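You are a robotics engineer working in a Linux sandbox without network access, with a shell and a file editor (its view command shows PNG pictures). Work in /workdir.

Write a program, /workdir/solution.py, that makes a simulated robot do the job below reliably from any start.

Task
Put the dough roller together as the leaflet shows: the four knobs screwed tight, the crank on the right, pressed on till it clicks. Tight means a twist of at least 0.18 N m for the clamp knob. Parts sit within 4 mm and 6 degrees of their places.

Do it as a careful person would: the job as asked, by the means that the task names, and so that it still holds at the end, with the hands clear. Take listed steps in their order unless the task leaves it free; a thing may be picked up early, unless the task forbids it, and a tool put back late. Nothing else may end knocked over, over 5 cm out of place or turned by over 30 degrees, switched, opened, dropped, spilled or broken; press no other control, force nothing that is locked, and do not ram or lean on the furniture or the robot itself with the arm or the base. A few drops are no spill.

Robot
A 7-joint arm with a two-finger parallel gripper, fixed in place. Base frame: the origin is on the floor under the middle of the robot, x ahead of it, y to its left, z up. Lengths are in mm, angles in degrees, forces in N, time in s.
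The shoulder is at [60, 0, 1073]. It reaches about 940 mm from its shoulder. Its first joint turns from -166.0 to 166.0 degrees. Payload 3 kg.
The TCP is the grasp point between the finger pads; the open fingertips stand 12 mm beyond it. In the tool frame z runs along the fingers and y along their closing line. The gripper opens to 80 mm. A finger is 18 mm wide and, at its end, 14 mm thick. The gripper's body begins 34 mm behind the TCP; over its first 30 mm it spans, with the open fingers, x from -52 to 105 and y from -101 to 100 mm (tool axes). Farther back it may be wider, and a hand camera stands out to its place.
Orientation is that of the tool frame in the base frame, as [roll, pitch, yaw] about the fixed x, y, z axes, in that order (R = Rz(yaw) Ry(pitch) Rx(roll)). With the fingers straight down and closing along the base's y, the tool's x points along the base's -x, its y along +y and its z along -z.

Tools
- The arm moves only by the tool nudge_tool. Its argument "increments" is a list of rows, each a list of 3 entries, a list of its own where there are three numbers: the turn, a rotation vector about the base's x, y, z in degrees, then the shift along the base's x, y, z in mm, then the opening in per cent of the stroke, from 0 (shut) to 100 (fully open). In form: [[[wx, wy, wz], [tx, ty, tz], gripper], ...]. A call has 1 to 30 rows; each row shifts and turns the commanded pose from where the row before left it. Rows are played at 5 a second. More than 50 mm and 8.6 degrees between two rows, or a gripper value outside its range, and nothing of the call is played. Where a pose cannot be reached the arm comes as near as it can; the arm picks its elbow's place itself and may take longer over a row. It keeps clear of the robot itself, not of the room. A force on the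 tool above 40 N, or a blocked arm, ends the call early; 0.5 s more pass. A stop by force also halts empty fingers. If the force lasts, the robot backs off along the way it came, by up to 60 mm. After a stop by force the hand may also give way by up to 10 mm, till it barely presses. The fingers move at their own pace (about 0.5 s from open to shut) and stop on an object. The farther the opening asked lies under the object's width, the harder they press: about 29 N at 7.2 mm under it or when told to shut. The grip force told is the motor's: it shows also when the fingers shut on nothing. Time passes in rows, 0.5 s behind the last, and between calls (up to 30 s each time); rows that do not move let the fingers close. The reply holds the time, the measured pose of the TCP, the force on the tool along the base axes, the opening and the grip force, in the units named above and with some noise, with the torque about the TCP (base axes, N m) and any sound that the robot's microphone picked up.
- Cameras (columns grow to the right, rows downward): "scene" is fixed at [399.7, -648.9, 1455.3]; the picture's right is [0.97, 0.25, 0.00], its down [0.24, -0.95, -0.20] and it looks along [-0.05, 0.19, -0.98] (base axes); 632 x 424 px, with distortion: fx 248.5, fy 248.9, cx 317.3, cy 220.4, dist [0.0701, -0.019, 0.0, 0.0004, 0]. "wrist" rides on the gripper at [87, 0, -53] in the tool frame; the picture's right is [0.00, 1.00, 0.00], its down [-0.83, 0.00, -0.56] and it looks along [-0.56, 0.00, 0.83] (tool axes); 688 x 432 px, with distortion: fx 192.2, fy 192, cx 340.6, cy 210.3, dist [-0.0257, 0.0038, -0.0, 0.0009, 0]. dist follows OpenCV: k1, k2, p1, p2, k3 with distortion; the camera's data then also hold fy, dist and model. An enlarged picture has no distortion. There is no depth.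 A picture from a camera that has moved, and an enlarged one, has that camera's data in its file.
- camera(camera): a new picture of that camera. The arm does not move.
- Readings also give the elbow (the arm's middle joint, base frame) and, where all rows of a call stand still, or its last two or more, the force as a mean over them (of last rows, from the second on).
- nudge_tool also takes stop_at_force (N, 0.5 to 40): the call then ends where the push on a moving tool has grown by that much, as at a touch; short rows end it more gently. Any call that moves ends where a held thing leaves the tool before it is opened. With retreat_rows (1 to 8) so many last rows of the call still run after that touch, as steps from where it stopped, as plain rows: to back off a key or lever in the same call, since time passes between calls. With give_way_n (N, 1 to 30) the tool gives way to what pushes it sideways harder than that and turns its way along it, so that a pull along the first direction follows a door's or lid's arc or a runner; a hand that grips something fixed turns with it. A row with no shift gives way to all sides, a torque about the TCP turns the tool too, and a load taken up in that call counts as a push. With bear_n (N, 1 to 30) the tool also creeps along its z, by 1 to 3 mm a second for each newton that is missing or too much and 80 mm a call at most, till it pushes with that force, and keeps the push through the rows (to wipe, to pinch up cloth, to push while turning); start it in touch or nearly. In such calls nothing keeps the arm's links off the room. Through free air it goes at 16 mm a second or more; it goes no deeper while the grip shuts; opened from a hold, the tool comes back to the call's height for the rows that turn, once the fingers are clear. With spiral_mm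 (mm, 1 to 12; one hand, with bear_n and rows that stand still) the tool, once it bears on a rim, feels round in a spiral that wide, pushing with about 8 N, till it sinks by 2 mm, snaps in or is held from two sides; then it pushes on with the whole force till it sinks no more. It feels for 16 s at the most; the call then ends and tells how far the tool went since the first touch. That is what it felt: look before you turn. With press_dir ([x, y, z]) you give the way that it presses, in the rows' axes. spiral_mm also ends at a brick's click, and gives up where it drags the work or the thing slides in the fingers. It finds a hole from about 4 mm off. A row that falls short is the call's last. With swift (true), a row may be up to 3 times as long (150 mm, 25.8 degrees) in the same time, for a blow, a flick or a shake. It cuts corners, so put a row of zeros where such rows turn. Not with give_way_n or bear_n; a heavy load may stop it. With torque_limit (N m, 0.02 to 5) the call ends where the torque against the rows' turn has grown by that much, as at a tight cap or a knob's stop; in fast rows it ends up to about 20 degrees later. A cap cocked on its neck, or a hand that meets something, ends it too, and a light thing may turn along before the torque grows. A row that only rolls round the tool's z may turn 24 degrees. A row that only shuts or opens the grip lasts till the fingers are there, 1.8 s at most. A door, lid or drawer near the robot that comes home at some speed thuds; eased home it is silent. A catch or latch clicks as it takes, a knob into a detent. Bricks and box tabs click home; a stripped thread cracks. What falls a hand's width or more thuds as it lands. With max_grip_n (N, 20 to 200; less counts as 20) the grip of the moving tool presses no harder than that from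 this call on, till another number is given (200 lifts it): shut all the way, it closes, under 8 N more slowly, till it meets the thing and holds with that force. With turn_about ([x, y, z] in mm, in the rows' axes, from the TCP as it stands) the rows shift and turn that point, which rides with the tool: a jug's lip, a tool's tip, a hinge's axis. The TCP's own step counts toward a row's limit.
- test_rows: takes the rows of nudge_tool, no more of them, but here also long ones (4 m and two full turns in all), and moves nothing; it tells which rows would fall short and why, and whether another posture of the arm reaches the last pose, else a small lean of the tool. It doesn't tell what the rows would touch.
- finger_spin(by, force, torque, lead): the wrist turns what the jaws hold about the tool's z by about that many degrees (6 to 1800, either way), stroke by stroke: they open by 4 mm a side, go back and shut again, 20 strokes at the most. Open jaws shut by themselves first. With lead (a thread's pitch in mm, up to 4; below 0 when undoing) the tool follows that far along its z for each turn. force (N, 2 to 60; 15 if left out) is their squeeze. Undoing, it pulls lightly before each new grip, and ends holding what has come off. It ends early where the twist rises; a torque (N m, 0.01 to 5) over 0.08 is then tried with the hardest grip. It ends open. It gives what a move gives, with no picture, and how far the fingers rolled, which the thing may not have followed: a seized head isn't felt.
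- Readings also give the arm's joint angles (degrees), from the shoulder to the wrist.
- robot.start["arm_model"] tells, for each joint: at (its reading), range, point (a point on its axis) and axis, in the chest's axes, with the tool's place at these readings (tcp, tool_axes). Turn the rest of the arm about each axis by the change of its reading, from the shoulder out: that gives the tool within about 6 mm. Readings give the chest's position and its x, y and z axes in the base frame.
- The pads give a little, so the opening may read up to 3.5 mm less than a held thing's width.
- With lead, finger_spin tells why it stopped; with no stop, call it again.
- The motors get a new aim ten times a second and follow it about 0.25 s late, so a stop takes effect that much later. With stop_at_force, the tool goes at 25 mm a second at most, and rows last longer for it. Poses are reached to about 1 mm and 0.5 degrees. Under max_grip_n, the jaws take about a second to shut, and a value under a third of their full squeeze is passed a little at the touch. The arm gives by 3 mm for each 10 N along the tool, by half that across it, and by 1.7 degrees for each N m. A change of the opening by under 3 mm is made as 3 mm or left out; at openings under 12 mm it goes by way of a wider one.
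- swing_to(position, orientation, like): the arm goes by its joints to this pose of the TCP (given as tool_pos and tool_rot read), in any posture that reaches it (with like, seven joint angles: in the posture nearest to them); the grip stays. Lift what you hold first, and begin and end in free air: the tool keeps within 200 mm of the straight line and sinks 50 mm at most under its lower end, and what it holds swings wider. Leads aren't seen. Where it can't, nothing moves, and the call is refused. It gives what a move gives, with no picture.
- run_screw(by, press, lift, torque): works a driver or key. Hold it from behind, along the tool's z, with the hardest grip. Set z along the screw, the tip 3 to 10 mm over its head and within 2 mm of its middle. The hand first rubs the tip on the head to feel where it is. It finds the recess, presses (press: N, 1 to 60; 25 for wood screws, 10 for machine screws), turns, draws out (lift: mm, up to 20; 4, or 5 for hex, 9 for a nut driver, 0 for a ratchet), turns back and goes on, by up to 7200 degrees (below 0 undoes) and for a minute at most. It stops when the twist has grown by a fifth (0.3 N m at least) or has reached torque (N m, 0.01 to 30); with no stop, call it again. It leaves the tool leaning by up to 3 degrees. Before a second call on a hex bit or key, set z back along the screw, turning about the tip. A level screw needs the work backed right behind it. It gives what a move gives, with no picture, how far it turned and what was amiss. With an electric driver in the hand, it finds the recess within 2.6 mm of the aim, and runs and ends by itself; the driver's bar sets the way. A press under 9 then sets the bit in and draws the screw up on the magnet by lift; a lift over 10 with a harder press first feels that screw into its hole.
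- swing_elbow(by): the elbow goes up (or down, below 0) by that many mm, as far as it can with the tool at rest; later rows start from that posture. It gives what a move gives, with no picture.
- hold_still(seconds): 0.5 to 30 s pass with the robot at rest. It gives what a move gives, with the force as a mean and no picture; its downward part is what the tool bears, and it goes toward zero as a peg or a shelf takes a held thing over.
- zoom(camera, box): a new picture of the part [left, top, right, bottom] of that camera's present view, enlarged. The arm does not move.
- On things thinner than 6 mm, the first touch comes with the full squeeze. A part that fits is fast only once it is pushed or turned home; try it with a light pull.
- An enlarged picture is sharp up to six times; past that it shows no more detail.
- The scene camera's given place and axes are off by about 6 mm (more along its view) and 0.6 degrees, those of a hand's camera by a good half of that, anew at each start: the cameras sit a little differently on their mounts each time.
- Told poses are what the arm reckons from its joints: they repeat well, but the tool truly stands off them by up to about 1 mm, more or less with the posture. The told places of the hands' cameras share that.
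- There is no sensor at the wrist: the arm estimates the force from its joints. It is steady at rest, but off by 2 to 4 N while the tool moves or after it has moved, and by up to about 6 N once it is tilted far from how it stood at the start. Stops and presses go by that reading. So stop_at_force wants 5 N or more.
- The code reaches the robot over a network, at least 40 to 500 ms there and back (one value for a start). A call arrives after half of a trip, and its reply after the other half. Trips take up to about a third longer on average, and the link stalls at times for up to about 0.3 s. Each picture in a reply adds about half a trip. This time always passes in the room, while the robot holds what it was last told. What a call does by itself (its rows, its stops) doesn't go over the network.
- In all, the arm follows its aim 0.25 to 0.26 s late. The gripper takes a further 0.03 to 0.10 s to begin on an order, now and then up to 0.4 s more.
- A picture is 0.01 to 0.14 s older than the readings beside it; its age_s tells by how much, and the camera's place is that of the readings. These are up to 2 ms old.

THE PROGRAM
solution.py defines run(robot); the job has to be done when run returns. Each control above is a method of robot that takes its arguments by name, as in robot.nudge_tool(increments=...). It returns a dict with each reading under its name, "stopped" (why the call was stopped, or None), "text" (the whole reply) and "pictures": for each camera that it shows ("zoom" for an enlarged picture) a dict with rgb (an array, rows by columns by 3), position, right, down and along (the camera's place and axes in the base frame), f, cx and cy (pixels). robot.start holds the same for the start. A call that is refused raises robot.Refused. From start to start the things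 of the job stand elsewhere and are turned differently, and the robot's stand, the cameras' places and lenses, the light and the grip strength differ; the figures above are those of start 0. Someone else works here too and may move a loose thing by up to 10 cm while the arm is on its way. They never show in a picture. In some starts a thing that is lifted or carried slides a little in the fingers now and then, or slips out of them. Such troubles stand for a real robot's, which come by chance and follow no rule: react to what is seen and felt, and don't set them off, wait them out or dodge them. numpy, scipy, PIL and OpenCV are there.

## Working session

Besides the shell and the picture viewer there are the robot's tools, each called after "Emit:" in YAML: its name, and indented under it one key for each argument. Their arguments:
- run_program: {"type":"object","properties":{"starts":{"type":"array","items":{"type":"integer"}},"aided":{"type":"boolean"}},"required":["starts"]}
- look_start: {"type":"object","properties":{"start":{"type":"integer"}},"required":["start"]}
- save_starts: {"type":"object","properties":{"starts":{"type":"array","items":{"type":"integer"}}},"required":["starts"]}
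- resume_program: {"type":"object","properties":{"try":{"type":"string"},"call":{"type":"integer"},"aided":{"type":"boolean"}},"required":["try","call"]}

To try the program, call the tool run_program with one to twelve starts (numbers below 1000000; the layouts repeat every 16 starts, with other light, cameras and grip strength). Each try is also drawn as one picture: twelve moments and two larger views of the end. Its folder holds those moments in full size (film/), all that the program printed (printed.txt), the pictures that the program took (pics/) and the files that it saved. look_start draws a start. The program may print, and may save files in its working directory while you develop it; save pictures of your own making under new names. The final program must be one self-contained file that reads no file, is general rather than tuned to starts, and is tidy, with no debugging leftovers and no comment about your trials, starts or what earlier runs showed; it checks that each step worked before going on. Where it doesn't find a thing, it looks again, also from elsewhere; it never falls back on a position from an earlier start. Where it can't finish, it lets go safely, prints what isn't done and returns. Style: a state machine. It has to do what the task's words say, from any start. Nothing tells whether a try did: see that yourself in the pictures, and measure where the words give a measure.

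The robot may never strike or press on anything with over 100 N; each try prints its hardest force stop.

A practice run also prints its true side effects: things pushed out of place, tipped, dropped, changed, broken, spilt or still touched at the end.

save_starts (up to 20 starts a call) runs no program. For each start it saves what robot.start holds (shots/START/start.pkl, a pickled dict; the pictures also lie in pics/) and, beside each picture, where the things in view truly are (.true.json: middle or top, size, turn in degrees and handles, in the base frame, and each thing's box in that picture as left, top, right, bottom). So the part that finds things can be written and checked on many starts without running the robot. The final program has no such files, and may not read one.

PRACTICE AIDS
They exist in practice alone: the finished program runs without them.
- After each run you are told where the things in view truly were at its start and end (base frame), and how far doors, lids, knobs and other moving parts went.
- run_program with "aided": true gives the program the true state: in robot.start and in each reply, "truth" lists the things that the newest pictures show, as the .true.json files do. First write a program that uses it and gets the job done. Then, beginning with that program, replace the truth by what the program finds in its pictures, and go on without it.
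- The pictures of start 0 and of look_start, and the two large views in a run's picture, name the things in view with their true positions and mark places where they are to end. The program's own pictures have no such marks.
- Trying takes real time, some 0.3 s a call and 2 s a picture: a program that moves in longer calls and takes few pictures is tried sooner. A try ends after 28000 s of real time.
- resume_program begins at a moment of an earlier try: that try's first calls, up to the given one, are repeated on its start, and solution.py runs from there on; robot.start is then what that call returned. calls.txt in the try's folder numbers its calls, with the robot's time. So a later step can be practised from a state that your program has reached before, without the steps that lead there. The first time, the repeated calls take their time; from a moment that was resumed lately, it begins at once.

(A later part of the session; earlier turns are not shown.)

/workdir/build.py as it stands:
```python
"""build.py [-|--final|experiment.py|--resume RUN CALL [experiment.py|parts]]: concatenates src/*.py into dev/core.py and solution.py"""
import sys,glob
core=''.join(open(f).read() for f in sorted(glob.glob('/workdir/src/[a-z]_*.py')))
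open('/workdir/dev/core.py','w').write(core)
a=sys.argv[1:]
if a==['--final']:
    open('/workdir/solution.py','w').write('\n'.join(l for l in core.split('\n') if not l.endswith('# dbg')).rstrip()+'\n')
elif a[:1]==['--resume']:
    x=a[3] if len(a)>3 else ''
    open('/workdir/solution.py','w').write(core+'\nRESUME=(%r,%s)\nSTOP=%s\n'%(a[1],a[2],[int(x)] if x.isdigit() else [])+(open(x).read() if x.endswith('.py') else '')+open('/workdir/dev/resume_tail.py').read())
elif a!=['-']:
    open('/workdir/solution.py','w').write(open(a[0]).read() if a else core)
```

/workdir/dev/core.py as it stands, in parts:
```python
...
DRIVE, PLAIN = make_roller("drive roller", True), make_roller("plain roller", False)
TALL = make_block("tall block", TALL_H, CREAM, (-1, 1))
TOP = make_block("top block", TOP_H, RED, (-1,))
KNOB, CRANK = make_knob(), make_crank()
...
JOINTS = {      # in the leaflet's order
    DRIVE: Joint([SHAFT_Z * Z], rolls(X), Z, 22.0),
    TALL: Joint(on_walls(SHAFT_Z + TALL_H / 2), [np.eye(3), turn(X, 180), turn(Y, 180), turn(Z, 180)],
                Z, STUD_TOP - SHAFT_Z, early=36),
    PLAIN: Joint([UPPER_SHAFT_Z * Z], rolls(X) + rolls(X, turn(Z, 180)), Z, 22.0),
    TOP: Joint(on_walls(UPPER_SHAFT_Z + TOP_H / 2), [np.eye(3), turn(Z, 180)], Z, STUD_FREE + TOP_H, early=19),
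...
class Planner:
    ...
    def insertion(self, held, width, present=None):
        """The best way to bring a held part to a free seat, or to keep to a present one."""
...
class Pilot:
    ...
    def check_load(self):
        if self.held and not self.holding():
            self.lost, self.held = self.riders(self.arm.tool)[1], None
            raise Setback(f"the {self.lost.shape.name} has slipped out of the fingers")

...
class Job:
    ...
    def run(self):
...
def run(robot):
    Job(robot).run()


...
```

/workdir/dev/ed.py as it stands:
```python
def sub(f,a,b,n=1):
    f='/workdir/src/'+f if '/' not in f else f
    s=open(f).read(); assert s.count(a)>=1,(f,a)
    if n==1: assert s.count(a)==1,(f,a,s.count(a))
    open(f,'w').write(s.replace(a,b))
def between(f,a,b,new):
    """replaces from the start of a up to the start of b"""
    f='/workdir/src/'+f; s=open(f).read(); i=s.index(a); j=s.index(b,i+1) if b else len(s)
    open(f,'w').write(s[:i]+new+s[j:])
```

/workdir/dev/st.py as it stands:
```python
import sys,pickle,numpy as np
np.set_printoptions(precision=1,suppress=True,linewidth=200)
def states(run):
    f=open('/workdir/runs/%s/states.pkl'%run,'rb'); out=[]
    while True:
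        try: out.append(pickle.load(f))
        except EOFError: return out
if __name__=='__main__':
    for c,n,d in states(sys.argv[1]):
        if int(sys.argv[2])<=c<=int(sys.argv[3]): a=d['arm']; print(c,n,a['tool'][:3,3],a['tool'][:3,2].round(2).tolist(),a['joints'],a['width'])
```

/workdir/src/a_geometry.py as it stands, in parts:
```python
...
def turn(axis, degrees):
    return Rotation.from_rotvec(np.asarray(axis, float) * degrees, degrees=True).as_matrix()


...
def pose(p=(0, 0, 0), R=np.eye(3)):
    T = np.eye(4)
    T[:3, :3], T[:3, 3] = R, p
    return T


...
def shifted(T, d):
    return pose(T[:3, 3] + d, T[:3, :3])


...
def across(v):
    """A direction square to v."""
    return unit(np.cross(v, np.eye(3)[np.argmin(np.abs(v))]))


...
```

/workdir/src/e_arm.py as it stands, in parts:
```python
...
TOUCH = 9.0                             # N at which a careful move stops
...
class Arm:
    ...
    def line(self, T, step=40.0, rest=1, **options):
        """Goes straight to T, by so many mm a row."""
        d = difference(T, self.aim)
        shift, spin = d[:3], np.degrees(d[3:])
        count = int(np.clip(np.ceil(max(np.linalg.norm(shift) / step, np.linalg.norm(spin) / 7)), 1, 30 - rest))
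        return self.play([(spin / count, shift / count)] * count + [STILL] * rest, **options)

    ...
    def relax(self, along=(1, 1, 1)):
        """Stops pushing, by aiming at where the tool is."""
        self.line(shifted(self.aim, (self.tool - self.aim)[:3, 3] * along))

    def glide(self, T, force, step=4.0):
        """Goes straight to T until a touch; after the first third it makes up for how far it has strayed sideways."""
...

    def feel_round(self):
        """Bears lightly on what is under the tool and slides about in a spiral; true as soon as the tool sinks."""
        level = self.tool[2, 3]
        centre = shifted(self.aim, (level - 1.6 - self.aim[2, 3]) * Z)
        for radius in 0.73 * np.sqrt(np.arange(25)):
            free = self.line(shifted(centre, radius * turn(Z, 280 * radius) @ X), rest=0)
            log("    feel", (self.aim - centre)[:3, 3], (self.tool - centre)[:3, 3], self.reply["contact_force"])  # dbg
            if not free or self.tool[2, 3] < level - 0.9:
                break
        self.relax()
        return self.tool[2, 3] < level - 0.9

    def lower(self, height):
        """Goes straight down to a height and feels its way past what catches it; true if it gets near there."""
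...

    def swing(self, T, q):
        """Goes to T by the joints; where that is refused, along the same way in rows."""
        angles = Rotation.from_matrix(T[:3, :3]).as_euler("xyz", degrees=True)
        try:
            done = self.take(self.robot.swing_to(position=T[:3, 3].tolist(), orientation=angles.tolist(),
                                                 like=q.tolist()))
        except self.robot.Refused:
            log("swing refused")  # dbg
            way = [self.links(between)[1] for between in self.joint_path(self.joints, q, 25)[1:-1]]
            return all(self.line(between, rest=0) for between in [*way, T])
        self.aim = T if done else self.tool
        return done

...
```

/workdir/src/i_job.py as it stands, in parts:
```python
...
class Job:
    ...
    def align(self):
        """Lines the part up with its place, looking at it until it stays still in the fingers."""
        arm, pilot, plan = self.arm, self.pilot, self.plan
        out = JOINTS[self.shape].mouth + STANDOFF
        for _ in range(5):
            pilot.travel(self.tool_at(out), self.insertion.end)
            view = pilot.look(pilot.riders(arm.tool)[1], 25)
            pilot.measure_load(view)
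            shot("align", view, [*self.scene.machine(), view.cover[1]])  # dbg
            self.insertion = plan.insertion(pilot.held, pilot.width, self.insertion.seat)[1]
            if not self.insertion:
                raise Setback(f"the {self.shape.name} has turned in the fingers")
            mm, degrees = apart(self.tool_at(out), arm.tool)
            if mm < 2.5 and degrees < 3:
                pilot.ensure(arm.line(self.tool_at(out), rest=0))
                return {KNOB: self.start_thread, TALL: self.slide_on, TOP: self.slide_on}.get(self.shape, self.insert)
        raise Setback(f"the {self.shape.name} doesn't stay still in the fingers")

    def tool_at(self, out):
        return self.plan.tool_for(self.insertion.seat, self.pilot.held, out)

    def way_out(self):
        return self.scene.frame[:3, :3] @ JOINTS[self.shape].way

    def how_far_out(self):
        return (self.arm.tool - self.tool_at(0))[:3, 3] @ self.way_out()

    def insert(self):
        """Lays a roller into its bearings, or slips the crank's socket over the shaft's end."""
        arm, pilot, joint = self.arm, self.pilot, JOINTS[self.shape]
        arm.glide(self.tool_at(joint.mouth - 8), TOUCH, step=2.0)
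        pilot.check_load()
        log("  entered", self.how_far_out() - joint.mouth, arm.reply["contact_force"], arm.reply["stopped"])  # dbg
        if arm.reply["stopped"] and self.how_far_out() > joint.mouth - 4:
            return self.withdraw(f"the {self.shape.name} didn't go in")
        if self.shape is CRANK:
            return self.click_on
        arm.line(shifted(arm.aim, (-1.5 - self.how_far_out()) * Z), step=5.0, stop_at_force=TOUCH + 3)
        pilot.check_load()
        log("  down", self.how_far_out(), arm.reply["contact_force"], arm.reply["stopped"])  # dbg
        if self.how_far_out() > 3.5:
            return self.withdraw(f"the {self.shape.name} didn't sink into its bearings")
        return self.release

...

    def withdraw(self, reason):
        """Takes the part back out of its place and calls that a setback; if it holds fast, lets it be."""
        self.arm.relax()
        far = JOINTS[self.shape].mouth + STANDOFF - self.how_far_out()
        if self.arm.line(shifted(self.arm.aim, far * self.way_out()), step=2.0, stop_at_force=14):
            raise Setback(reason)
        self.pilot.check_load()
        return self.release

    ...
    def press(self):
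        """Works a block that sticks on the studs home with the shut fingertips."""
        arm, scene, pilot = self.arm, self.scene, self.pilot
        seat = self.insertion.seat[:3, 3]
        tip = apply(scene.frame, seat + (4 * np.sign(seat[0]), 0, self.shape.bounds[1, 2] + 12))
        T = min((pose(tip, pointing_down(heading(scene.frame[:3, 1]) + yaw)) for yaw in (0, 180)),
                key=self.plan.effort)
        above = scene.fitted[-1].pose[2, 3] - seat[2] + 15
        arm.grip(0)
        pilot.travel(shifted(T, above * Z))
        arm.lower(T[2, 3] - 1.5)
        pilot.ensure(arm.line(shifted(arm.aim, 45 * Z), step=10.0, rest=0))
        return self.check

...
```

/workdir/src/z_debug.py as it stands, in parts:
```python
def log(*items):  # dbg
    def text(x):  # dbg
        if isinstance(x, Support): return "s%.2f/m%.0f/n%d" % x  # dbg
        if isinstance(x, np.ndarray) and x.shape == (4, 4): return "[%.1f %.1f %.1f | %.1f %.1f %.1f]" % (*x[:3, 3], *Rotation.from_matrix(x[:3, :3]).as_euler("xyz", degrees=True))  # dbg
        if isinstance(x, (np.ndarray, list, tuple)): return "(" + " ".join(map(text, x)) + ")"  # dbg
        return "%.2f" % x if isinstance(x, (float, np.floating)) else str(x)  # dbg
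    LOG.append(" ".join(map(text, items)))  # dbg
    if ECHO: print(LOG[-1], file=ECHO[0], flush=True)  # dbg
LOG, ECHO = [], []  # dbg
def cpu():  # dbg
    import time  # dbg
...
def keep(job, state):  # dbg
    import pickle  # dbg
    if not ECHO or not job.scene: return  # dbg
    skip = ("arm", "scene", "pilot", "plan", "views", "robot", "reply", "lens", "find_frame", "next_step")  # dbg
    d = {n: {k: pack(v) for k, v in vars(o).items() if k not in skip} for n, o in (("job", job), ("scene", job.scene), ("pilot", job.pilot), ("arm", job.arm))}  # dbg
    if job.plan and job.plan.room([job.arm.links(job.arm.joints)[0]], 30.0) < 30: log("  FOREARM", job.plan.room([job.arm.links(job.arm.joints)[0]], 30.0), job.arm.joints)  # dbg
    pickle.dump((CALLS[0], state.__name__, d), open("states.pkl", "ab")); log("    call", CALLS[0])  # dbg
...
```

```bash
cd /workdir && cat > /tmp/e.py <<'EOF'
import sys; sys.path.insert(0,'/workdir/dev')
from ed import *
between('e_arm.py','    def feel_round(self','    def swing(self','''    def feel_round(self, way):
        """Bears lightly on what stands in the way and slides about in a spiral; true as soon as the tool goes on."""
        start = self.tool
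        centre = shifted(self.aim, ((start - self.aim)[:3, 3] @ way + 1.6) * way)
        for radius in 0.73 * np.sqrt(np.arange(25)):
            free = self.line(shifted(centre, radius * turn(way, 280 * radius) @ across(way)), rest=0)
            log("    feel", (self.aim - centre)[:3, 3], (self.tool - centre)[:3, 3], self.reply["contact_force"])  # dbg
            if not free or (self.tool - start)[:3, 3] @ way > 0.9:
                break
        self.relax()
        return (self.tool - start)[:3, 3] @ way > 0.9

    def feed(self, way, T, step=5.0):
        """Goes along a way until it is level with T, and feels its way past what catches it."""
        for _ in range(5):
            self.line(shifted(self.aim, (T - self.aim)[:3, 3] @ way * way), step, stop_at_force=TOUCH + 2)
            log("  fed", (T - self.tool)[:3, 3] @ way, self.reply["contact_force"], self.reply["stopped"])  # dbg
            if (T - self.tool)[:3, 3] @ way < 4 or not self.feel_round(way):
                break

''')
between('i_job.py','    def insert(self)','    def withdraw(self','''    def lay_in(self):
        """Lays a roller into its bearings."""
        arm, pilot, joint = self.arm, self.pilot, JOINTS[self.shape]
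        if arm.glide(self.tool_at(joint.mouth - 8), TOUCH, step=2.0):
            arm.line(shifted(arm.aim, (-1.5 - self.how_far_out()) * Z), step=5.0, stop_at_force=TOUCH + 3)
        pilot.check_load()
        log("  down", self.how_far_out(), arm.reply["contact_force"], arm.reply["stopped"])  # dbg
        if self.how_far_out() > 3.5:
            return self.withdraw(f"the {self.shape.name} didn't sink into its bearings")
        return self.release

    def slide_on(self):
        """Slides a block down its studs as far as the fingers have room, or the crank over the shaft's end."""
        arm, joint = self.arm, JOINTS[self.shape]
        arm.glide(self.tool_at(joint.mouth - 4), TOUCH, step=2.0)
        log("  entered", self.how_far_out() - joint.mouth, arm.reply["contact_force"], arm.reply["stopped"])  # dbg
        if self.shape is CRANK:
            arm.feed(-self.way_out(), self.tool_at(joint.mouth - 9), step=2.0)
        else:
            arm.feed(-Z, self.tool_at(self.insertion.depth - 1.5))
        self.pilot.check_load()
        if self.how_far_out() > joint.mouth - 4.5:
            return self.withdraw(f"the {self.shape.name} didn't slide on")
        return self.click_on if self.shape is CRANK else self.release

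''')
sub('i_job.py','''return {KNOB: self.start_thread, TALL: self.slide_on, TOP: self.slide_on}.get(self.shape, self.insert)''',
 '''return {DRIVE: self.lay_in, PLAIN: self.lay_in, KNOB: self.start_thread}.get(self.shape, self.slide_on)''')
sub('i_job.py','arm.lower(T[2, 3] - 1.5)','arm.feed(-Z, shifted(T, -1.5 * Z))')
sub('z_debug.py','LOG, ECHO = [], []  # dbg','LOG, ECHO = [], []  # dbg\nimport warnings; warnings.filterwarnings("ignore", "Gimbal")  # dbg')
EOF
python3 /tmp/e.py && grep -h "  entered\|  down" runs/032*/log.txt | grep -A1 "entered -[0-9.]* .*stopped" | cut -c1-60 | head -30; grep -B1 -h "  down" runs/0[23]*/log.txt | grep entered | grep -c stopped; grep -n -A1 "STATE align 1210" runs/032_start21/log.txt; python3 build.py --resume 032_start21 $(grep -A1 "STATE align 1210" runs/032_start21/log.txt | tail -1 | awk '{print $2}')
```

```text
  entered -1.86 (0.30 -2.10 -2.30) stopped in row 7: the for
  entered -2.11 (-0.70 -3.20 -3.90) stopped in row 6: the fo
  entered -1.72 (-0.30 -1.70 -2.20) stopped in row 7: the fo
  entered -2.14 (-0.10 -2.00 -3.70) stopped in row 6: the fo
  entered -2.85 (-0.90 -3.20 -0.90) stopped in row 7: the fo
  entered -7.84 (-1.10 -1.80 -2.40) None
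--
  entered -0.11 (0.00 0.70 0.80) stopped in row 6: the force
  entered -0.42 (0.80 0.60 -1.00) stopped in row 6: the forc
  entered -8.07 (-1.00 1.40 -5.40) None
--
  entered -3.44 (2.40 -0.20 -0.30) stopped in row 7: the for
  entered -7.84 (0.20 0.60 1.10) None
0
561:STATE align 1210.40 cpu 82 wall 1740
562-    call 469
```

Emit:
resume_program:
  try: "032_start21"
  call: 469
  aided: true

```text
start 21: the program ran to its end; ended at 1245 s after 26 calls; force stops 0; side effects: none; picture: runs/033_start21/film.png
truly, at the start (base frame, mm): roller frame middle [620.0, -30.0, 812.0], turned -97.0 degrees; drive roller middle [595.0, 193.0, 768.0], turned -82.0 degrees; plain roller middle [574.0, 271.0, 768.0], turned -82.0 degrees; tall bearing block middle [697.0, -266.0, 769.0], turned -95.0 degrees; top bearing block middle [556.0, -296.0, 758.0], turned -82.0 degrees; tall bearing block middle [658.0, -377.0, 769.0], turned 33.0 degrees; top bearing block middle [618.0, -267.0, 758.0], turned -176.0 degrees; clamp knob middle [509.0, -350.0, 758.0], turned 3.0 degrees; clamp knob middle [515.0, -440.0, 758.0], turned -90.0 degrees; clamp knob middle [573.0, -386.0, 758.0], turned -90.0 degrees; clamp knob middle [625.0, -454.0, 758.0], turned 33.0 degrees; crank middle [720.0, -443.0, 756.0], turned -121.0 degrees; parts board middle [610.0, -360.0, 751.0], turned -90.0 degrees
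truly, at the end (base frame, mm): roller frame middle [619.0, -30.0, 812.0], turned -97.0 degrees; drive roller middle [618.0, -38.0, 815.0], turned -7.0 degrees; plain roller middle [618.0, -31.0, 857.0], turned 173.0 degrees; tall bearing block middle [608.0, -118.0, 836.0], turned -97.0 degrees; top bearing block middle [629.0, 57.0, 867.0], turned -97.0 degrees; tall bearing block middle [629.0, 57.0, 836.0], turned -97.0 degrees; top bearing block middle [608.0, -118.0, 867.0], turned -97.0 degrees; clamp knob middle [635.0, -121.0, 887.0], turned 0.0 degrees; clamp knob middle [581.0, -115.0, 887.0], turned -63.0 degrees; clamp knob middle [602.0, 60.0, 887.0], turned -48.0 degrees; clamp knob middle [656.0, 54.0, 887.0], turned -65.0 degrees; crank middle [605.0, -168.0, 788.0], turned -7.0 degrees; leaflet middle [978.0, -88.0, 873.0], turned -90.0 degrees; roller cradle middle [590.0, 233.0, 747.0], turned -82.0 degrees
The dough roller is assembled.
cpu 5 wall 1566
```

```bash
cd /workdir && grep -v "    shot\|  route\|    call" runs/033_start21/log.txt | cut -c1-150; grep -n -A1 "STATE carry" runs/032_start26/log.txt | head -12
```

```text
STATE align 1211.90 cpu 1 wall 1515
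  in hand s0.87/m127/n1 s0.86/m129/n1 moved (0.86 -0.08 3.74 0.46 4.35 0.21) w 57.50 err(0.8 0.3 1.5)
  in hand s0.88/m130/n1 s0.88/m131/n1 moved (0.23 -0.00 -0.11 -0.16 -0.22 0.19) w 57.50 err(0.8 0.1 0.6)
STATE slide_on 1218.10 cpu 2 wall 1525
  strayed (0.04 -0.29 0.92) 0.39
  entered -2.54 (2.20 -3.80 -2.50) None
  fed -0.88 (3.40 -0.10 -2.60) None
STATE click_on 1222.70 cpu 2 wall 1535
  push 4.42 2.06 None False
  push 0.80 1.50 None False
  HEARD heard: snap
  push -0.64 2.50 None True
STATE release 1226.40 cpu 2 wall 1546
STATE check 1230.40 cpu 2 wall 1553
  frame s0.81/m193/n2 (-0.25 0.30 -0.10) err(-1.0 0.1 0.4)
  examined crank s0.79/m241/n2 (-0.77 0.00 0.09) 0.57 err(-0.1 0.3 0.5)
STATE next_step 1238.00 cpu 5 wall 1562
STATE finish 1238.00 cpu 5 wall 1562
55:STATE carry 114.20 cpu 55 wall 241
56-    call 54
--
105:STATE carry 167.10 cpu 59 wall 292
106-    call 91
--
155:STATE carry 224.80 cpu 63 wall 361
156-    call 131
--
201:STATE carry 282.60 cpu 67 wall 425
202-    call 168
--
```

View /workdir/runs/032_start24/film.png

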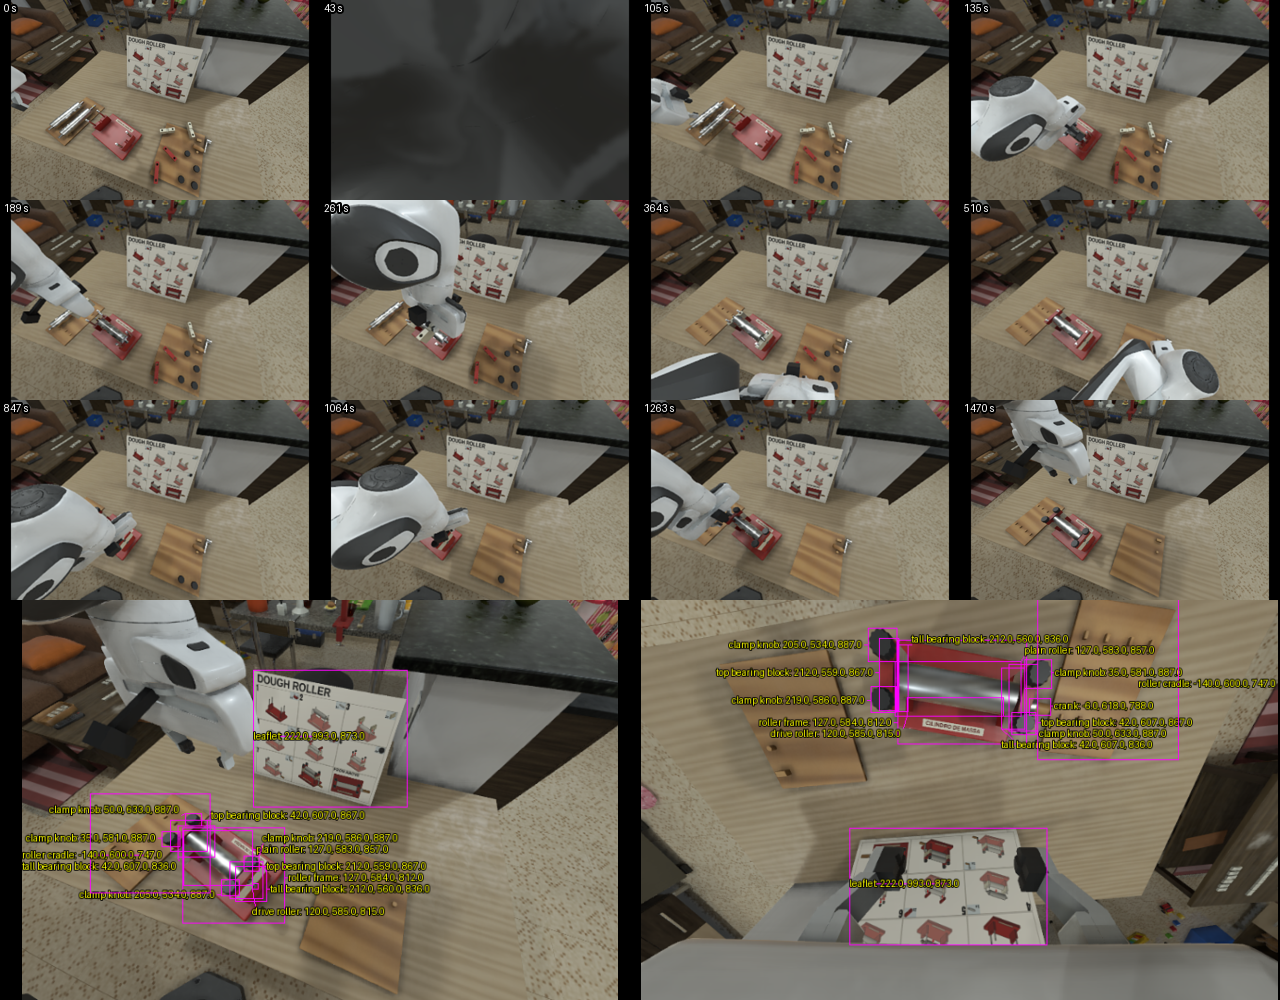

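```bash
cd /workdir && ls pics | head -40; ls runs/032_start24/pics | head -8; ls dev
```

```text
all.png
all0.png
all1.png
corr1.pkl
corr6.pkl
d0.png
d1.png
d2.png
d3.png
e0.png
e1.png
e10.png
e11.png
e12.png
e13.png
e14.png
e15.png
e16.png
e17.png
e18.png
e19.png
e2.png
e20.png
e21.png
e22.png
e23.png
e24.png
e25.png
e26.png
e27.png
e28.png
e29.png
e3.png
e30.png
e31.png
e32.png
e33.png
e34.png
e35.png
e4.png
000_scene.json
000_scene.png
000_wrist.json
000_wrist.png
002_zoom.json
002_zoom.png
003_zoom.json
003_zoom.png
__pycache__
cal.pkl
cal2.pkl
core.py
crank.pkl
data.py
e1.py
e10.py
e11.py
e2.py
e3.py
e4.py
e5.py
e6.py
e7.py
e8.py
e9.py
ed.py
explore.py
handview.py
lg.sh
m.py
m1.py
m2.py
m3.py
meas.py
par.sh
resume_tail.py
rl.py
scene16.pkl
scene17.pkl
scene18.pkl
scene19.pkl
scene20.pkl
scene21.pkl
scene22.pkl
scene23.pkl
scene24.pkl
scene25.pkl
scene26.pkl
scene27.pkl
scene28.pkl
scene29.pkl
scene30.pkl
scene31.pkl
st.py
t1.py
t_cal0.py
t_cal1.py
t_col0.py
t_col1.py
t_det.py
t_far.py
t_frame.py
t_ik.py
t_knob.py
t_knob2.py
t_leaf.py
t_leaf0.py
t_near.py
t_plan.py
t_roll.py
t_roll2.py
t_roll3.py
t_surv.py
x1.py
x2.py
xlib.py
```

```bash
cd /workdir && python3 - <<'EOF'
import cv2,glob,numpy as np
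ims=[]
for r in (21,24,27,28,29,31):
    f=sorted(glob.glob(f'runs/032_start{r}/pics/*_zoom.png'))[3]
    im=cv2.imread(f); ims.append(cv2.rotate(im,cv2.ROTATE_180)[40:300,130:560])
cv2.imwrite('pics/m.png',np.vstack([np.hstack(ims[:3]),np.hstack(ims[3:])]))
EOF
```

```text
(no output)
```

View /workdir/pics/m.png

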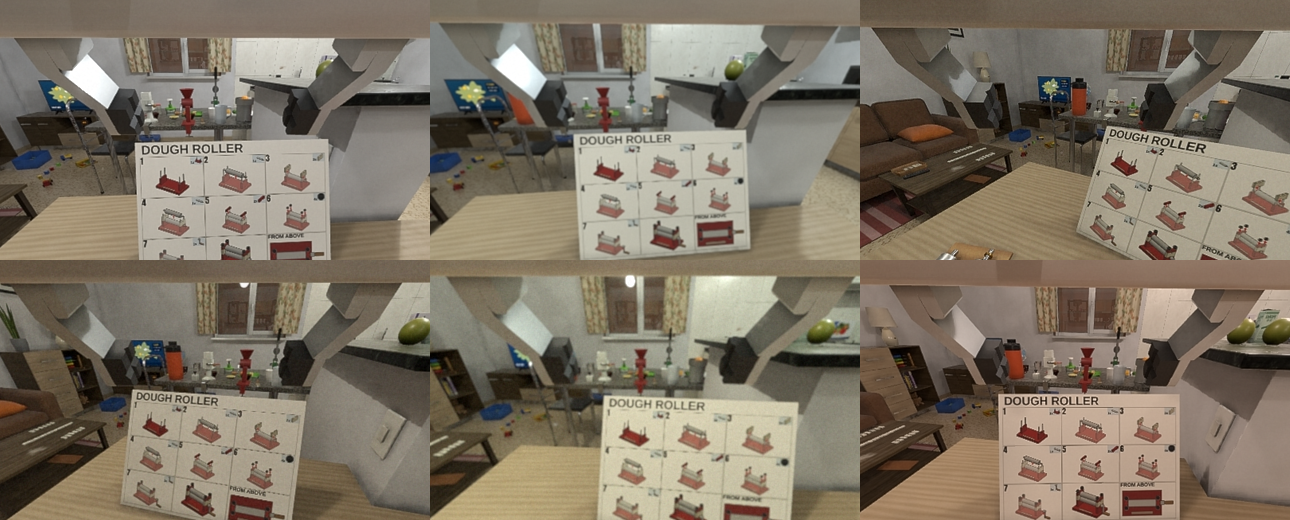

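```bash
cd /workdir && cat > dev/x3.py <<'EOF'
def experiment(job):
    true = job.scene.frame
    count = [0]
    plain_step, plain_carry = job.next_step, job.carry
    shifts = [((80, -50), 20), ((-40, 85), -25), ((12, 9), 3), ((5, -3), 1)]
    def carry():
        if shifts and not job.setbacks:
            d, a = shifts.pop(0)
            job.scene.frame = shifted(job.scene.frame, (*d, 0)) @ pose(R=turn(Z, a))
            log("SHIFTED", d, a)
        return plain_carry()
    def next_step():
        return plain_step() if shifts else None
    job.carry, job.next_step, job.find_frame = carry, next_step, carry
    job.run()
EOF
python3 build.py --resume 032_start26 131 dev/x3.py
```

```text
(no output)
```

Emit:
resume_program:
  try: "032_start26"
  call: 131
  aided: true

```text
start 26: the program crashed; ended at 226 s after 2 calls; force stops 0; side effects: wj middle1 is still touched; picture: runs/034_start26/film.png
truly, at the start (base frame, mm): roller frame middle [347.0, 467.0, 812.0], turned -50.0 degrees; drive roller middle [177.0, 647.0, 768.0], turned -54.0 degrees; plain roller middle [123.0, 706.0, 768.0], turned -54.0 degrees; tall bearing block middle [567.0, 317.0, 769.0], turned -22.0 degrees; top bearing block middle [445.0, 262.0, 758.0], turned -45.0 degrees; tall bearing block middle [609.0, 390.0, 761.0], turned 56.0 degrees; top bearing block middle [464.0, 228.0, 758.0], turned 142.0 degrees; clamp knob middle [481.0, 170.0, 758.0], turned -49.0 degrees; clamp knob middle [534.0, 124.0, 758.0], turned -45.0 degrees; clamp knob middle [588.0, 245.0, 758.0], turned 126.0 degrees; clamp knob middle [661.0, 181.0, 750.0], turned -45.0 degrees; crank middle [638.0, 235.0, 784.0], turned 45.0 degrees; roller cradle middle [154.0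, 680.0, 747.0], turned -54.0 degrees
truly, at the end (base frame, mm): roller frame middle [347.0, 467.0, 812.0], turned -50.0 degrees; drive roller middle [352.0, 460.0, 815.0], turned -140.0 degrees; plain roller middle [123.0, 706.0, 768.0], turned -54.0 degrees; tall bearing block middle [403.0, 399.0, 836.0], turned -50.0 degrees; top bearing block middle [445.0, 262.0, 758.0], turned -45.0 degrees; tall bearing block middle [608.0, 389.0, 836.0], turned 56.0 degrees; top bearing block middle [464.0, 228.0, 758.0], turned 142.0 degrees; clamp knob middle [481.0, 170.0, 758.0], turned -49.0 degrees; clamp knob middle [534.0, 124.0, 758.0], turned -45.0 degrees; clamp knob middle [588.0, 245.0, 758.0], turned 126.0 degrees; crank middle [638.0, 235.0, 784.0], turned 45.0 degrees; parts board middle [544.0, 248.0, 751.0], turned -45.0 degrees; leaflet middle [600.0, 746.0, 873.0], turned -35.0 degrees; kitchen light switch middle [932.0, 623.0, 900.0], slid to -0.0 (shut 0.0, open 4.0)
truly, parts that move: kitchen light switch slides from 0 (shut) to 4 (open) mm: -0 at the start, -0 to -0 on the way, -0 at the end
Traceback (most recent call last):
  File "solution.py", line 2262, in run
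    wrap(robot, resumed)
    ~~~~^^^^^^^^^^^^^^^^
  File "solution.py", line 2193, in run
    plain(Tap())  # dbg
    ~~~~~^^^^^^^
  File "solution.py", line 2250, in resumed
    if "experiment" in globals(): return experiment(job)
                                         ~~~~~~~~~~^^^^^
  File "solution.py", line 2212, in experiment
    job.run()
    ~~~~~~~^^
  File "solution.py", line 1688, in run
    keep(self, state)  # dbg
    ~~~~^^^^^^^^^^^^^
  File "solution.py", line 2178, in keep
    pickle.dump((CALLS[0], state.__name__, d), open("states.pkl", "ab")); log("    call", CALLS[0])  # dbg
    ~~~~~~~~~~~^^^^^^^^^^^^^^^^^^^^^^^^^^^^^^^^^^^^^^^^^^^^^^^^^^^^^^^^^
AttributeError: Can't get local object 'experiment.<locals>.carry'
```

```bash
cd /workdir && sed -i 's/"find_frame", "next_step")/"find_frame", "next_step", "carry", "align", "check")/' src/z_debug.py && python3 build.py --resume 032_start26 131 dev/x3.py
```

```text
(no output)
```

Emit:
resume_program:
  try: "032_start26"
  call: 131
  aided: true

```text
start 26: the program ran to its end; ended at 453 s after 163 calls; force stops 3, the hardest at 101 N; side effects: none; picture: runs/035_start26/film.png
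truly, at the start (base frame, mm): roller frame middle [347.0, 467.0, 812.0], turned -50.0 degrees; drive roller middle [177.0, 647.0, 768.0], turned -54.0 degrees; plain roller middle [123.0, 706.0, 768.0], turned -54.0 degrees; tall bearing block middle [567.0, 317.0, 769.0], turned -22.0 degrees; top bearing block middle [445.0, 262.0, 758.0], turned -45.0 degrees; tall bearing block middle [609.0, 390.0, 761.0], turned 56.0 degrees; top bearing block middle [464.0, 228.0, 758.0], turned 142.0 degrees; clamp knob middle [481.0, 170.0, 758.0], turned -49.0 degrees; clamp knob middle [534.0, 124.0, 758.0], turned -45.0 degrees; clamp knob middle [588.0, 245.0, 758.0], turned 126.0 degrees; clamp knob middle [661.0, 181.0, 750.0], turned -45.0 degrees; crank middle [638.0, 235.0, 784.0], turned 45.0 degrees; roller cradle middle [154.0, 680.0, 747.0], turned -54.0 degrees
truly, at the end (base frame, mm): roller frame middle [347.0, 467.0, 812.0], turned -50.0 degrees; drive roller middle [352.0, 460.0, 815.0], turned -140.0 degrees; plain roller middle [123.0, 706.0, 768.0], turned -54.0 degrees; tall bearing block middle [404.0, 399.0, 836.0], turned -50.0 degrees; top bearing block middle [445.0, 262.0, 758.0], turned -45.0 degrees; tall bearing block middle [231.0, 619.0, 753.0], turned 126.0 degrees; top bearing block middle [464.0, 228.0, 758.0], turned 142.0 degrees; clamp knob middle [481.0, 170.0, 758.0], turned -49.0 degrees; clamp knob middle [534.0, 124.0, 758.0], turned -45.0 degrees; clamp knob middle [588.0, 245.0, 758.0], turned 126.0 degrees; clamp knob middle [661.0, 181.0, 750.0], turned -45.0 degrees; crank middle [638.0, 235.0, 784.0], turned 45.0 degrees; leaflet middle [600.0, 746.0, 873.0], turned -35.0 degrees; parts board middle [544.0, 248.0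, 751.0], turned -45.0 degrees
truly, parts that move: kitchen light switch slides from 0 (shut) to 4 (open) mm: -0 at the start, -0 to -0 on the way, -0 at the end
Setback: the frame isn't where it was
Setback: the frame isn't where it was
Setback: the frame isn't where it was
Setback: the frame isn't where it was
Setback: the frame isn't where it was
Setback: a move was stopped: stopped in row 4: the force on the tool passed its limit at 86 N (the readings are from after the stop); the commanded pose is now the measured one
Setback: the frame isn't where it was
Setback: the frame isn't where it was
Setback: the frame isn't where it was
Setback: the frame isn't where it was
Setback: a move was stopped: stopped in row 4: the force on the tool passed its limit at 101 N (the readings are from after the stop); the commanded pose is now the measured one
Setback: the frame isn't where it was
Setback: the frame isn't where it was
Setback: the frame isn't where it was
Not done: 1 x tall block, 1 x plain roller, 2 x top block, 4 x knob, 1 x crank still to be fitted.
cpu 24 wall 372
```

```bash
cd /workdir && grep -v "    call" runs/035_start26/log.txt | head -90 | cut -c1-170; grep STOP runs/035_start26/log.txt | cut -c1-1000 | sed 's/\[\[\[.*\]\]/…/'
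```

```text
STATE carry 226.40 cpu 0 wall 4
SHIFTED (80 -50) 20
  in hand s0.97/m150/n1 s0.97/m150/n1 moved (-0.25 -0.15 0.35 0.30 -0.31 0.11) w 15.70 err(0.3 -1.0 0.6)
    shot 1 held
  insertion 0.00 [-88.0 0.0 95.5 | 0.0 0.0 0.0] 0 [350.8 460.6 853.0 | 179.7 -0.3 -120.4]
  route up 80.00 down 0.00 to [350.8 460.6 962.4 | 179.7 -0.3 -120.4]
  frame s0.09/m-399/n1 (0.09 0.49 -0.05) err(79.9 -50.4 0.2)
    shot 2 moved
  route up 0.00 down 0.00 to [429.8 547.0 1062.8 | -180.0 -10.0 -124.1]
  route up 0.00 down 0.00 to [554.8 437.3 1062.8 | -180.0 -10.0 -138.6]
  frame s0.13/m-720/n2 (0.35 0.69 0.03) err(80.1 -50.2 0.2)
    shot 3 refind
    shot 4 refind
SETBACK the frame isn't where it was
STATE recover 240.50 cpu 2 wall 30
STATE carry 244.90 cpu 2 wall 35
  in hand s0.88/m123/n1 s0.88/m126/n1 moved (0.80 -0.07 -0.46 0.10 0.31 0.08) w 15.70 err(0.1 -1.0 0.7)
    shot 5 held
  insertion 0.10 [-88.0 0.0 95.5 | 0.0 0.0 0.0] 0 [351.1 461.2 852.6 | 179.6 0.0 -120.3]
  route up 0.00 down 0.00 to [351.1 461.2 962.0 | 179.6 0.0 -120.3]
  frame s0.09/m-395/n1 (-0.30 0.12 0.12) err(79.5 -50.8 0.2)
    shot 6 moved
  route up 0.00 down 0.00 to [429.8 547.0 1062.8 | -180.0 -10.0 -124.1]
  route up 0.00 down 0.00 to [554.8 437.3 1062.8 | -180.0 -10.0 -138.6]
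  frame s0.21/m-526/n2 (-58.35 67.51 -20.00) err(21.4 16.6 0.2)
    shot 7 refind
    shot 8 refind
SETBACK the frame isn't where it was
STATE recover 255.80 cpu 4 wall 54
STATE carry 260.10 cpu 4 wall 59
  in hand s0.90/m129/n1 s0.90/m132/n1 moved (-0.00 -0.01 -0.01 0.02 0.04 -0.02) w 15.70 err(-0.6 -1.1 0.4)
    shot 9 held
  insertion 0.09 [-88.0 0.0 95.5 | 0.0 0.0 0.0] 0 [351.1 461.2 852.5 | 179.6 0.0 -120.3]
  route up 0.00 down 0.00 to [351.1 461.2 961.9 | 179.6 0.0 -120.3]
  frame s0.08/m-405/n1 (-0.46 0.15 -0.04) err(79.3 -50.7 0.2)
    shot 10 moved
  route up 0.00 down 0.00 to [429.8 547.0 1062.8 | -180.0 -10.0 -124.1]
  route up 0.00 down 0.00 to [554.8 437.3 1062.8 | -180.0 -10.0 -138.6]
  frame s0.21/m-532/n2 (-58.49 67.72 -20.02) err(21.3 16.8 0.2)
    shot 11 refind
    shot 12 refind
SETBACK the frame isn't where it was
STATE recover 271.00 cpu 6 wall 78
STATE carry 275.40 cpu 6 wall 83
  in hand s0.90/m131/n1 s0.91/m133/n1 moved (-0.08 -0.00 0.05 -0.01 0.00 -0.00) w 15.70 err(-0.6 -0.6 0.4)
    shot 13 held
  insertion 0.07 [-88.0 0.0 95.5 | 0.0 0.0 0.0] 0 [351.0 461.2 852.6 | 179.6 0.0 -120.3]
  route up 0.00 down 0.00 to [351.0 461.2 962.0 | 179.6 0.0 -120.3]
  frame s0.09/m-397/n1 (-0.00 -0.14 0.11) err(79.8 -51.0 0.2)
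    shot 14 moved
  route up 0.00 down 0.00 to [429.8 547.0 1062.8 | -180.0 -10.0 -124.1]
  route up 0.00 down 0.00 to [554.8 437.3 1062.8 | -180.0 -10.0 -138.6]
  frame s0.21/m-539/n2 (-58.10 68.19 -20.03) err(21.7 17.3 0.2)
    shot 15 refind
    shot 16 refind
SETBACK the frame isn't where it was
STATE recover 286.40 cpu 8 wall 102
STATE carry 290.70 cpu 8 wall 106
  in hand s0.90/m131/n1 s0.90/m132/n1 moved (-0.10 0.01 0.06 -0.04 -0.03 -0.01) w 15.70 err(-0.1 -0.8 0.6)
    shot 17 held
  insertion 0.05 [-88.0 0.0 95.5 | 0.0 0.0 0.0] 0 [351.0 461.1 852.7 | 179.6 0.0 -120.3]
  route up 0.00 down 0.00 to [351.0 461.1 962.1 | 179.6 0.0 -120.3]
  frame s0.09/m-399/n1 (0.30 0.61 -0.14) err(80.1 -50.3 0.2)
    shot 18 moved
  route up 0.00 down 0.00 to [429.8 547.0 1062.8 | -180.0 -10.0 -124.1]
  route up 0.00 down 0.00 to [554.8 437.3 1062.8 | -180.0 -10.0 -138.6]
  frame s0.21/m-530/n2 (-58.66 67.58 -20.14) err(21.1 16.7 0.2)
    shot 19 refind
    shot 20 refind
SETBACK the frame isn't where it was
STATE recover 301.60 cpu 10 wall 126
STATE put_down 305.90 cpu 10 wall 131
  route up 0.00 down 80.00 to [286.6 575.8 813.1 | 180.0 0.0 23.5]
  STOP nudge_tool {'increments': [[[0.0, 0.0, 0.0], [0.0, 0.0, -20.0], 0.0], [[0.0, 0.0, 0.0], [0.0, 0.0, -20.0], 0.0], [[0.0, 0.0, 0.0], [0.0, 0.0, -20.0], 0.0], [[0.0, 
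SETBACK a move was stopped: stopped in row 4: the force on the tool passed its limit at 86 N (the readings are from after the stop); the commanded pose is now the measure
STATE recover 311.60 cpu 10 wall 140
STATE carry 314.40 cpu 10 wall 145
  in hand s0.94/m142/n1 s0.94/m142/n1 moved (-0.60 0.17 0.40 -0.21 -0.30 0.03) w 15.70 err(0.7 -0.8 0.2)
    shot 21 held
  insertion 0.00 [-88.0 0.0 95.5 | 0.0 0.0 0.0] 0 [350.8 460.6 853.1 | 179.8 -0.3 -120.3]
  route up 80.00 down 0.00 to [350.8 460.6 962.5 | 179.8 -0.3 -120.3]
  frame s0.08/m-407/n1 (0.85 0.59 -0.06) err(80.6 -50.3 0.2)
    shot 22 moved
  route up 0.00 down 0.00 to [429.8 547.0 1062.8 | -180.0 -10.0 -124.1]
  route up 0.00 down 0.00 to [554.8 437.3 1062.8 | -180.0 -10.0 -138.6]
  frame s0.25/m-451/n2 (-59.12 66.84 -19.90) err(20.7 15.9 0.2)
    shot 23 refind
    shot 24 refind
SETBACK the frame isn't where it was
STATE recover 328.80 cpu 13 wall 170
  STOP nudge_tool {'increments': … | stops so far: 1, the hardest at 86 N | stopped in row 4: the force on the tool passed its limit at 86 N (the readings are from after the stop); the commanded pose is now the measured one
  STOP nudge_tool {'increments': … | stops so far: 2, the hardest at 101 N | stopped in row 4: the force on the tool passed its limit at 101 N (the readings are from after the stop); the commanded pose is now the measured one
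  STOP nudge_tool {'increments': … | stops so far: 3, the hardest at 101 N | stopped in row 4: the force on the tool passed its limit at 86 N (the readings are from after the stop); the commanded pose is now the measured one
```

```bash
cd /workdir && cat dev/m.py; ls runs/035_start26 | head -30; python3 dev/m.py 2 688 runs/035_start26/s002_moved.jpg runs/035_start26/s007_refind.jpg runs/035_start26/s008_refind.jpg runs/035_start26/s004_refind.jpg
```

```text
import sys,cv2,numpy as np,glob
"""m.py cols width files..."""
cols,w=int(sys.argv[1]),int(sys.argv[2])
ims=[cv2.imread(f) for f in sys.argv[3:]]
ims=[cv2.resize(i,(w,int(w*0.63)),interpolation=cv2.INTER_AREA) for i in ims]
for i,f in zip(ims,sys.argv[3:]): cv2.putText(i,f.split('/')[-1][:-4],(4,14),0,0.45,(255,255,0),1)
while len(ims)%cols: ims.append(0*ims[0])
cv2.imwrite('/workdir/pics/m.png',np.vstack([np.hstack(ims[i:i+cols]) for i in range(0,len(ims),cols)]))
calls.txt
film
film.png
log.txt
pics
printed.txt
s001_held.jpg
s002_moved.jpg
s003_refind.jpg
s004_refind.jpg
s005_held.jpg
s006_moved.jpg
s007_refind.jpg
s008_refind.jpg
s009_held.jpg
s010_moved.jpg
s011_refind.jpg
s012_refind.jpg
s013_held.jpg
s014_moved.jpg
s015_refind.jpg
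s016_refind.jpg
s017_held.jpg
s018_moved.jpg
s019_refind.jpg
s020_refind.jpg
s021_held.jpg
s022_moved.jpg
s023_refind.jpg
s024_refind.jpg
```

View /workdir/pics/m.png

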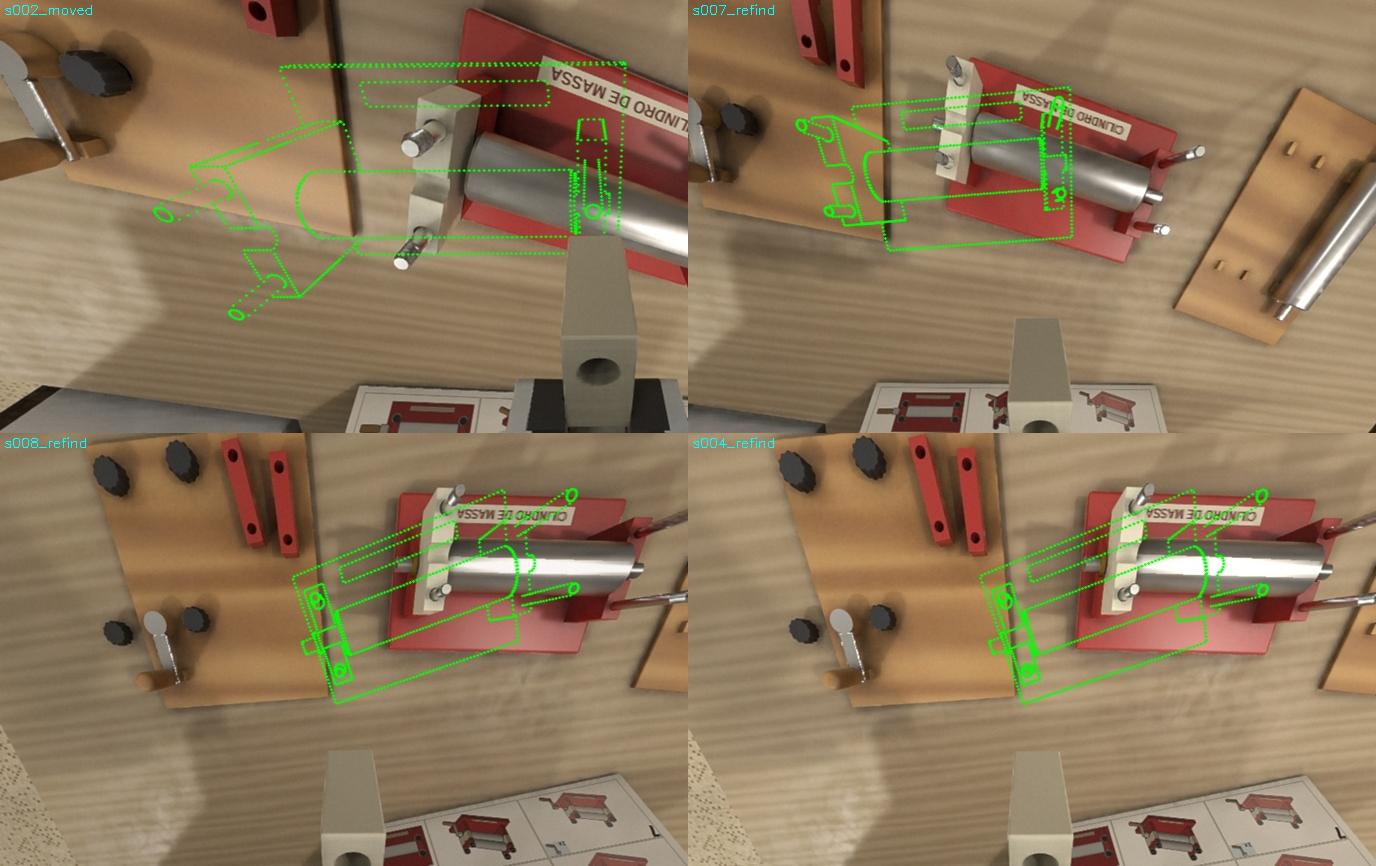

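```bash
cd /workdir && cat dev/rl.py; ls runs/035_start26/pics | head -20 | tr '\n' ' '; head -30 dev/t_plan.py
```

```text
"""offline replay helpers"""
import sys,json,glob,os
sys.path.insert(0,'/workdir/dev')
from xlib import *
import core
from st import states
exec(open('/workdir/dev/resume_tail.py').read().split('def restore')[0])
def zooms(run):
    calls=[int(l.split()[0]) for l in open(f'/workdir/runs/{run}/calls.txt') if l.split()[-1]=='zoom']
    files=sorted(glob.glob(f'/workdir/runs/{run}/pics/*_zoom.json'),key=lambda f:int(os.path.basename(f).split('_')[0]))
    assert len(calls)==len(files),(len(calls),len(files))
    return dict(zip(calls,files))
def picture(f):
    d=json.load(open(f)); d['rgb']=cv2.imread(f[:-4]+'png')[...,::-1].copy(); return d
def rebuild(d):
    arm=Arm.__new__(Arm); vars(arm).update({k:unpack(v) for k,v in d['arm'].items()})
    sc=Scene(None,None); vars(sc).update({k:unpack(v) for k,v in d['scene'].items()})
    p=Pilot(arm,sc); vars(p).update({k:unpack(v) for k,v in d['pilot'].items()})
    return arm,sc,p,{k:unpack(v) for k,v in d['job'].items()}
def view_of(arm,f,held=(),width=None):
    pic=picture(f); tool=camera_pose(pic)@inv(arm.mount)
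    return View(pic,arm.correction,tool,[Thing(s,tool@T) for s,T in [Thing(make_hand(round(arm.width if width is None else width)),np.eye(4)),*held]])
159_wrist.json 159_wrist.png 161_zoom.json 161_zoom.png 165_zoom.json 165_zoom.png 169_zoom.json 169_zoom.png 172_zoom.json 172_zoom.png 175_zoom.json 175_zoom.png 179_zoom.json 179_zoom.png 182_zoom.json 182_zoom.png 185_zoom.json 185_zoom.png 188_zoom.json 188_zoom.png from t_det import *
import os,core
def fake_arm(D):
    a=Arm.__new__(Arm); st=D['start']; m=st['arm_model']
    a.shoulder=np.add(st['chest position'],m['point'][0]); a.limits=np.array(m['range']); a.take(st)
    a.mount=inv(a.tool)@camera_pose(st['pictures']['wrist']); a.opening=80; return a
def scene_of(k):
    f=f'/workdir/dev/scene{k}.pkl'; D,F,V,ref=setup(k); sc=Scene(F,ref); S={s.name:s for s in (*JOINTS,BOARD,CRADLE,LEAFLET)}
    if not os.path.exists(f):
        T=things(D)
        for x in T:
            P=true_pose(x) if x['name'] in SH else None
            if P is not None and SH[x['name']] in JOINTS and not any(t.shape is SH[x['name']] and np.linalg.norm(t.pose[:3,3]-P[:3,3])<15 for t in sc.loose): sc.loose.append(Thing(SH[x['name']],P))
        x=[x for x in T if x['name']=='parts board'][0]; sc.around[BOARD]=Thing(BOARD,true_pose(x))
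        x=[x for x in T if x['name']=='leaflet'][0]; sc.around[LEAFLET]=Thing(LEAFLET,pose((*x['centre'][:2],740),turn(Z,x['yaw'])))
        sc.note_cradle(); keep=list(sc.loose)
        views=[v for e,v in V if e['tag'] in('near','survey')]
        clues=[Clues(v,740,ref,sc.standing()) for v in views]
        for shape in JOINTS:
            if sc.missing(shape): sc.accept([s for c in clues for s in sc.discover(shape,c,views)],clues)
        pickle.dump(([(t.shape.name,t.pose) for t in sc.loose],[(t.shape.name,t.pose) for t in sc.around.values()]),open(f,'wb'))
    L,A=pickle.load(open(f,'rb')); sc.loose=[Thing(S[n],T) for n,T in L]; sc.around={S[n]:Thing(S[n],T) for n,T in A}; sc.around[LEAFLET]=Thing(LEAFLET,sc.around[LEAFLET].pose@pose((0,-82,0)))
    return fake_arm(D),sc
if __name__=='__main__':
  for k in map(int,sys.argv[1:]):
    arm,sc=scene_of(k); P=Planner(arm,sc); out=[]; t00=time.time()
    for shape in JOINTS:
        while sc.free_seats(shape):
            L=[t for t in sc.loose if t.shape is shape]
            if not L: out.append('MISSING '+shape.name); sc.fitted.append((shape,pose(sc.free_seats(shape)[0],JOINTS[shape].turns[0]))); continue
```

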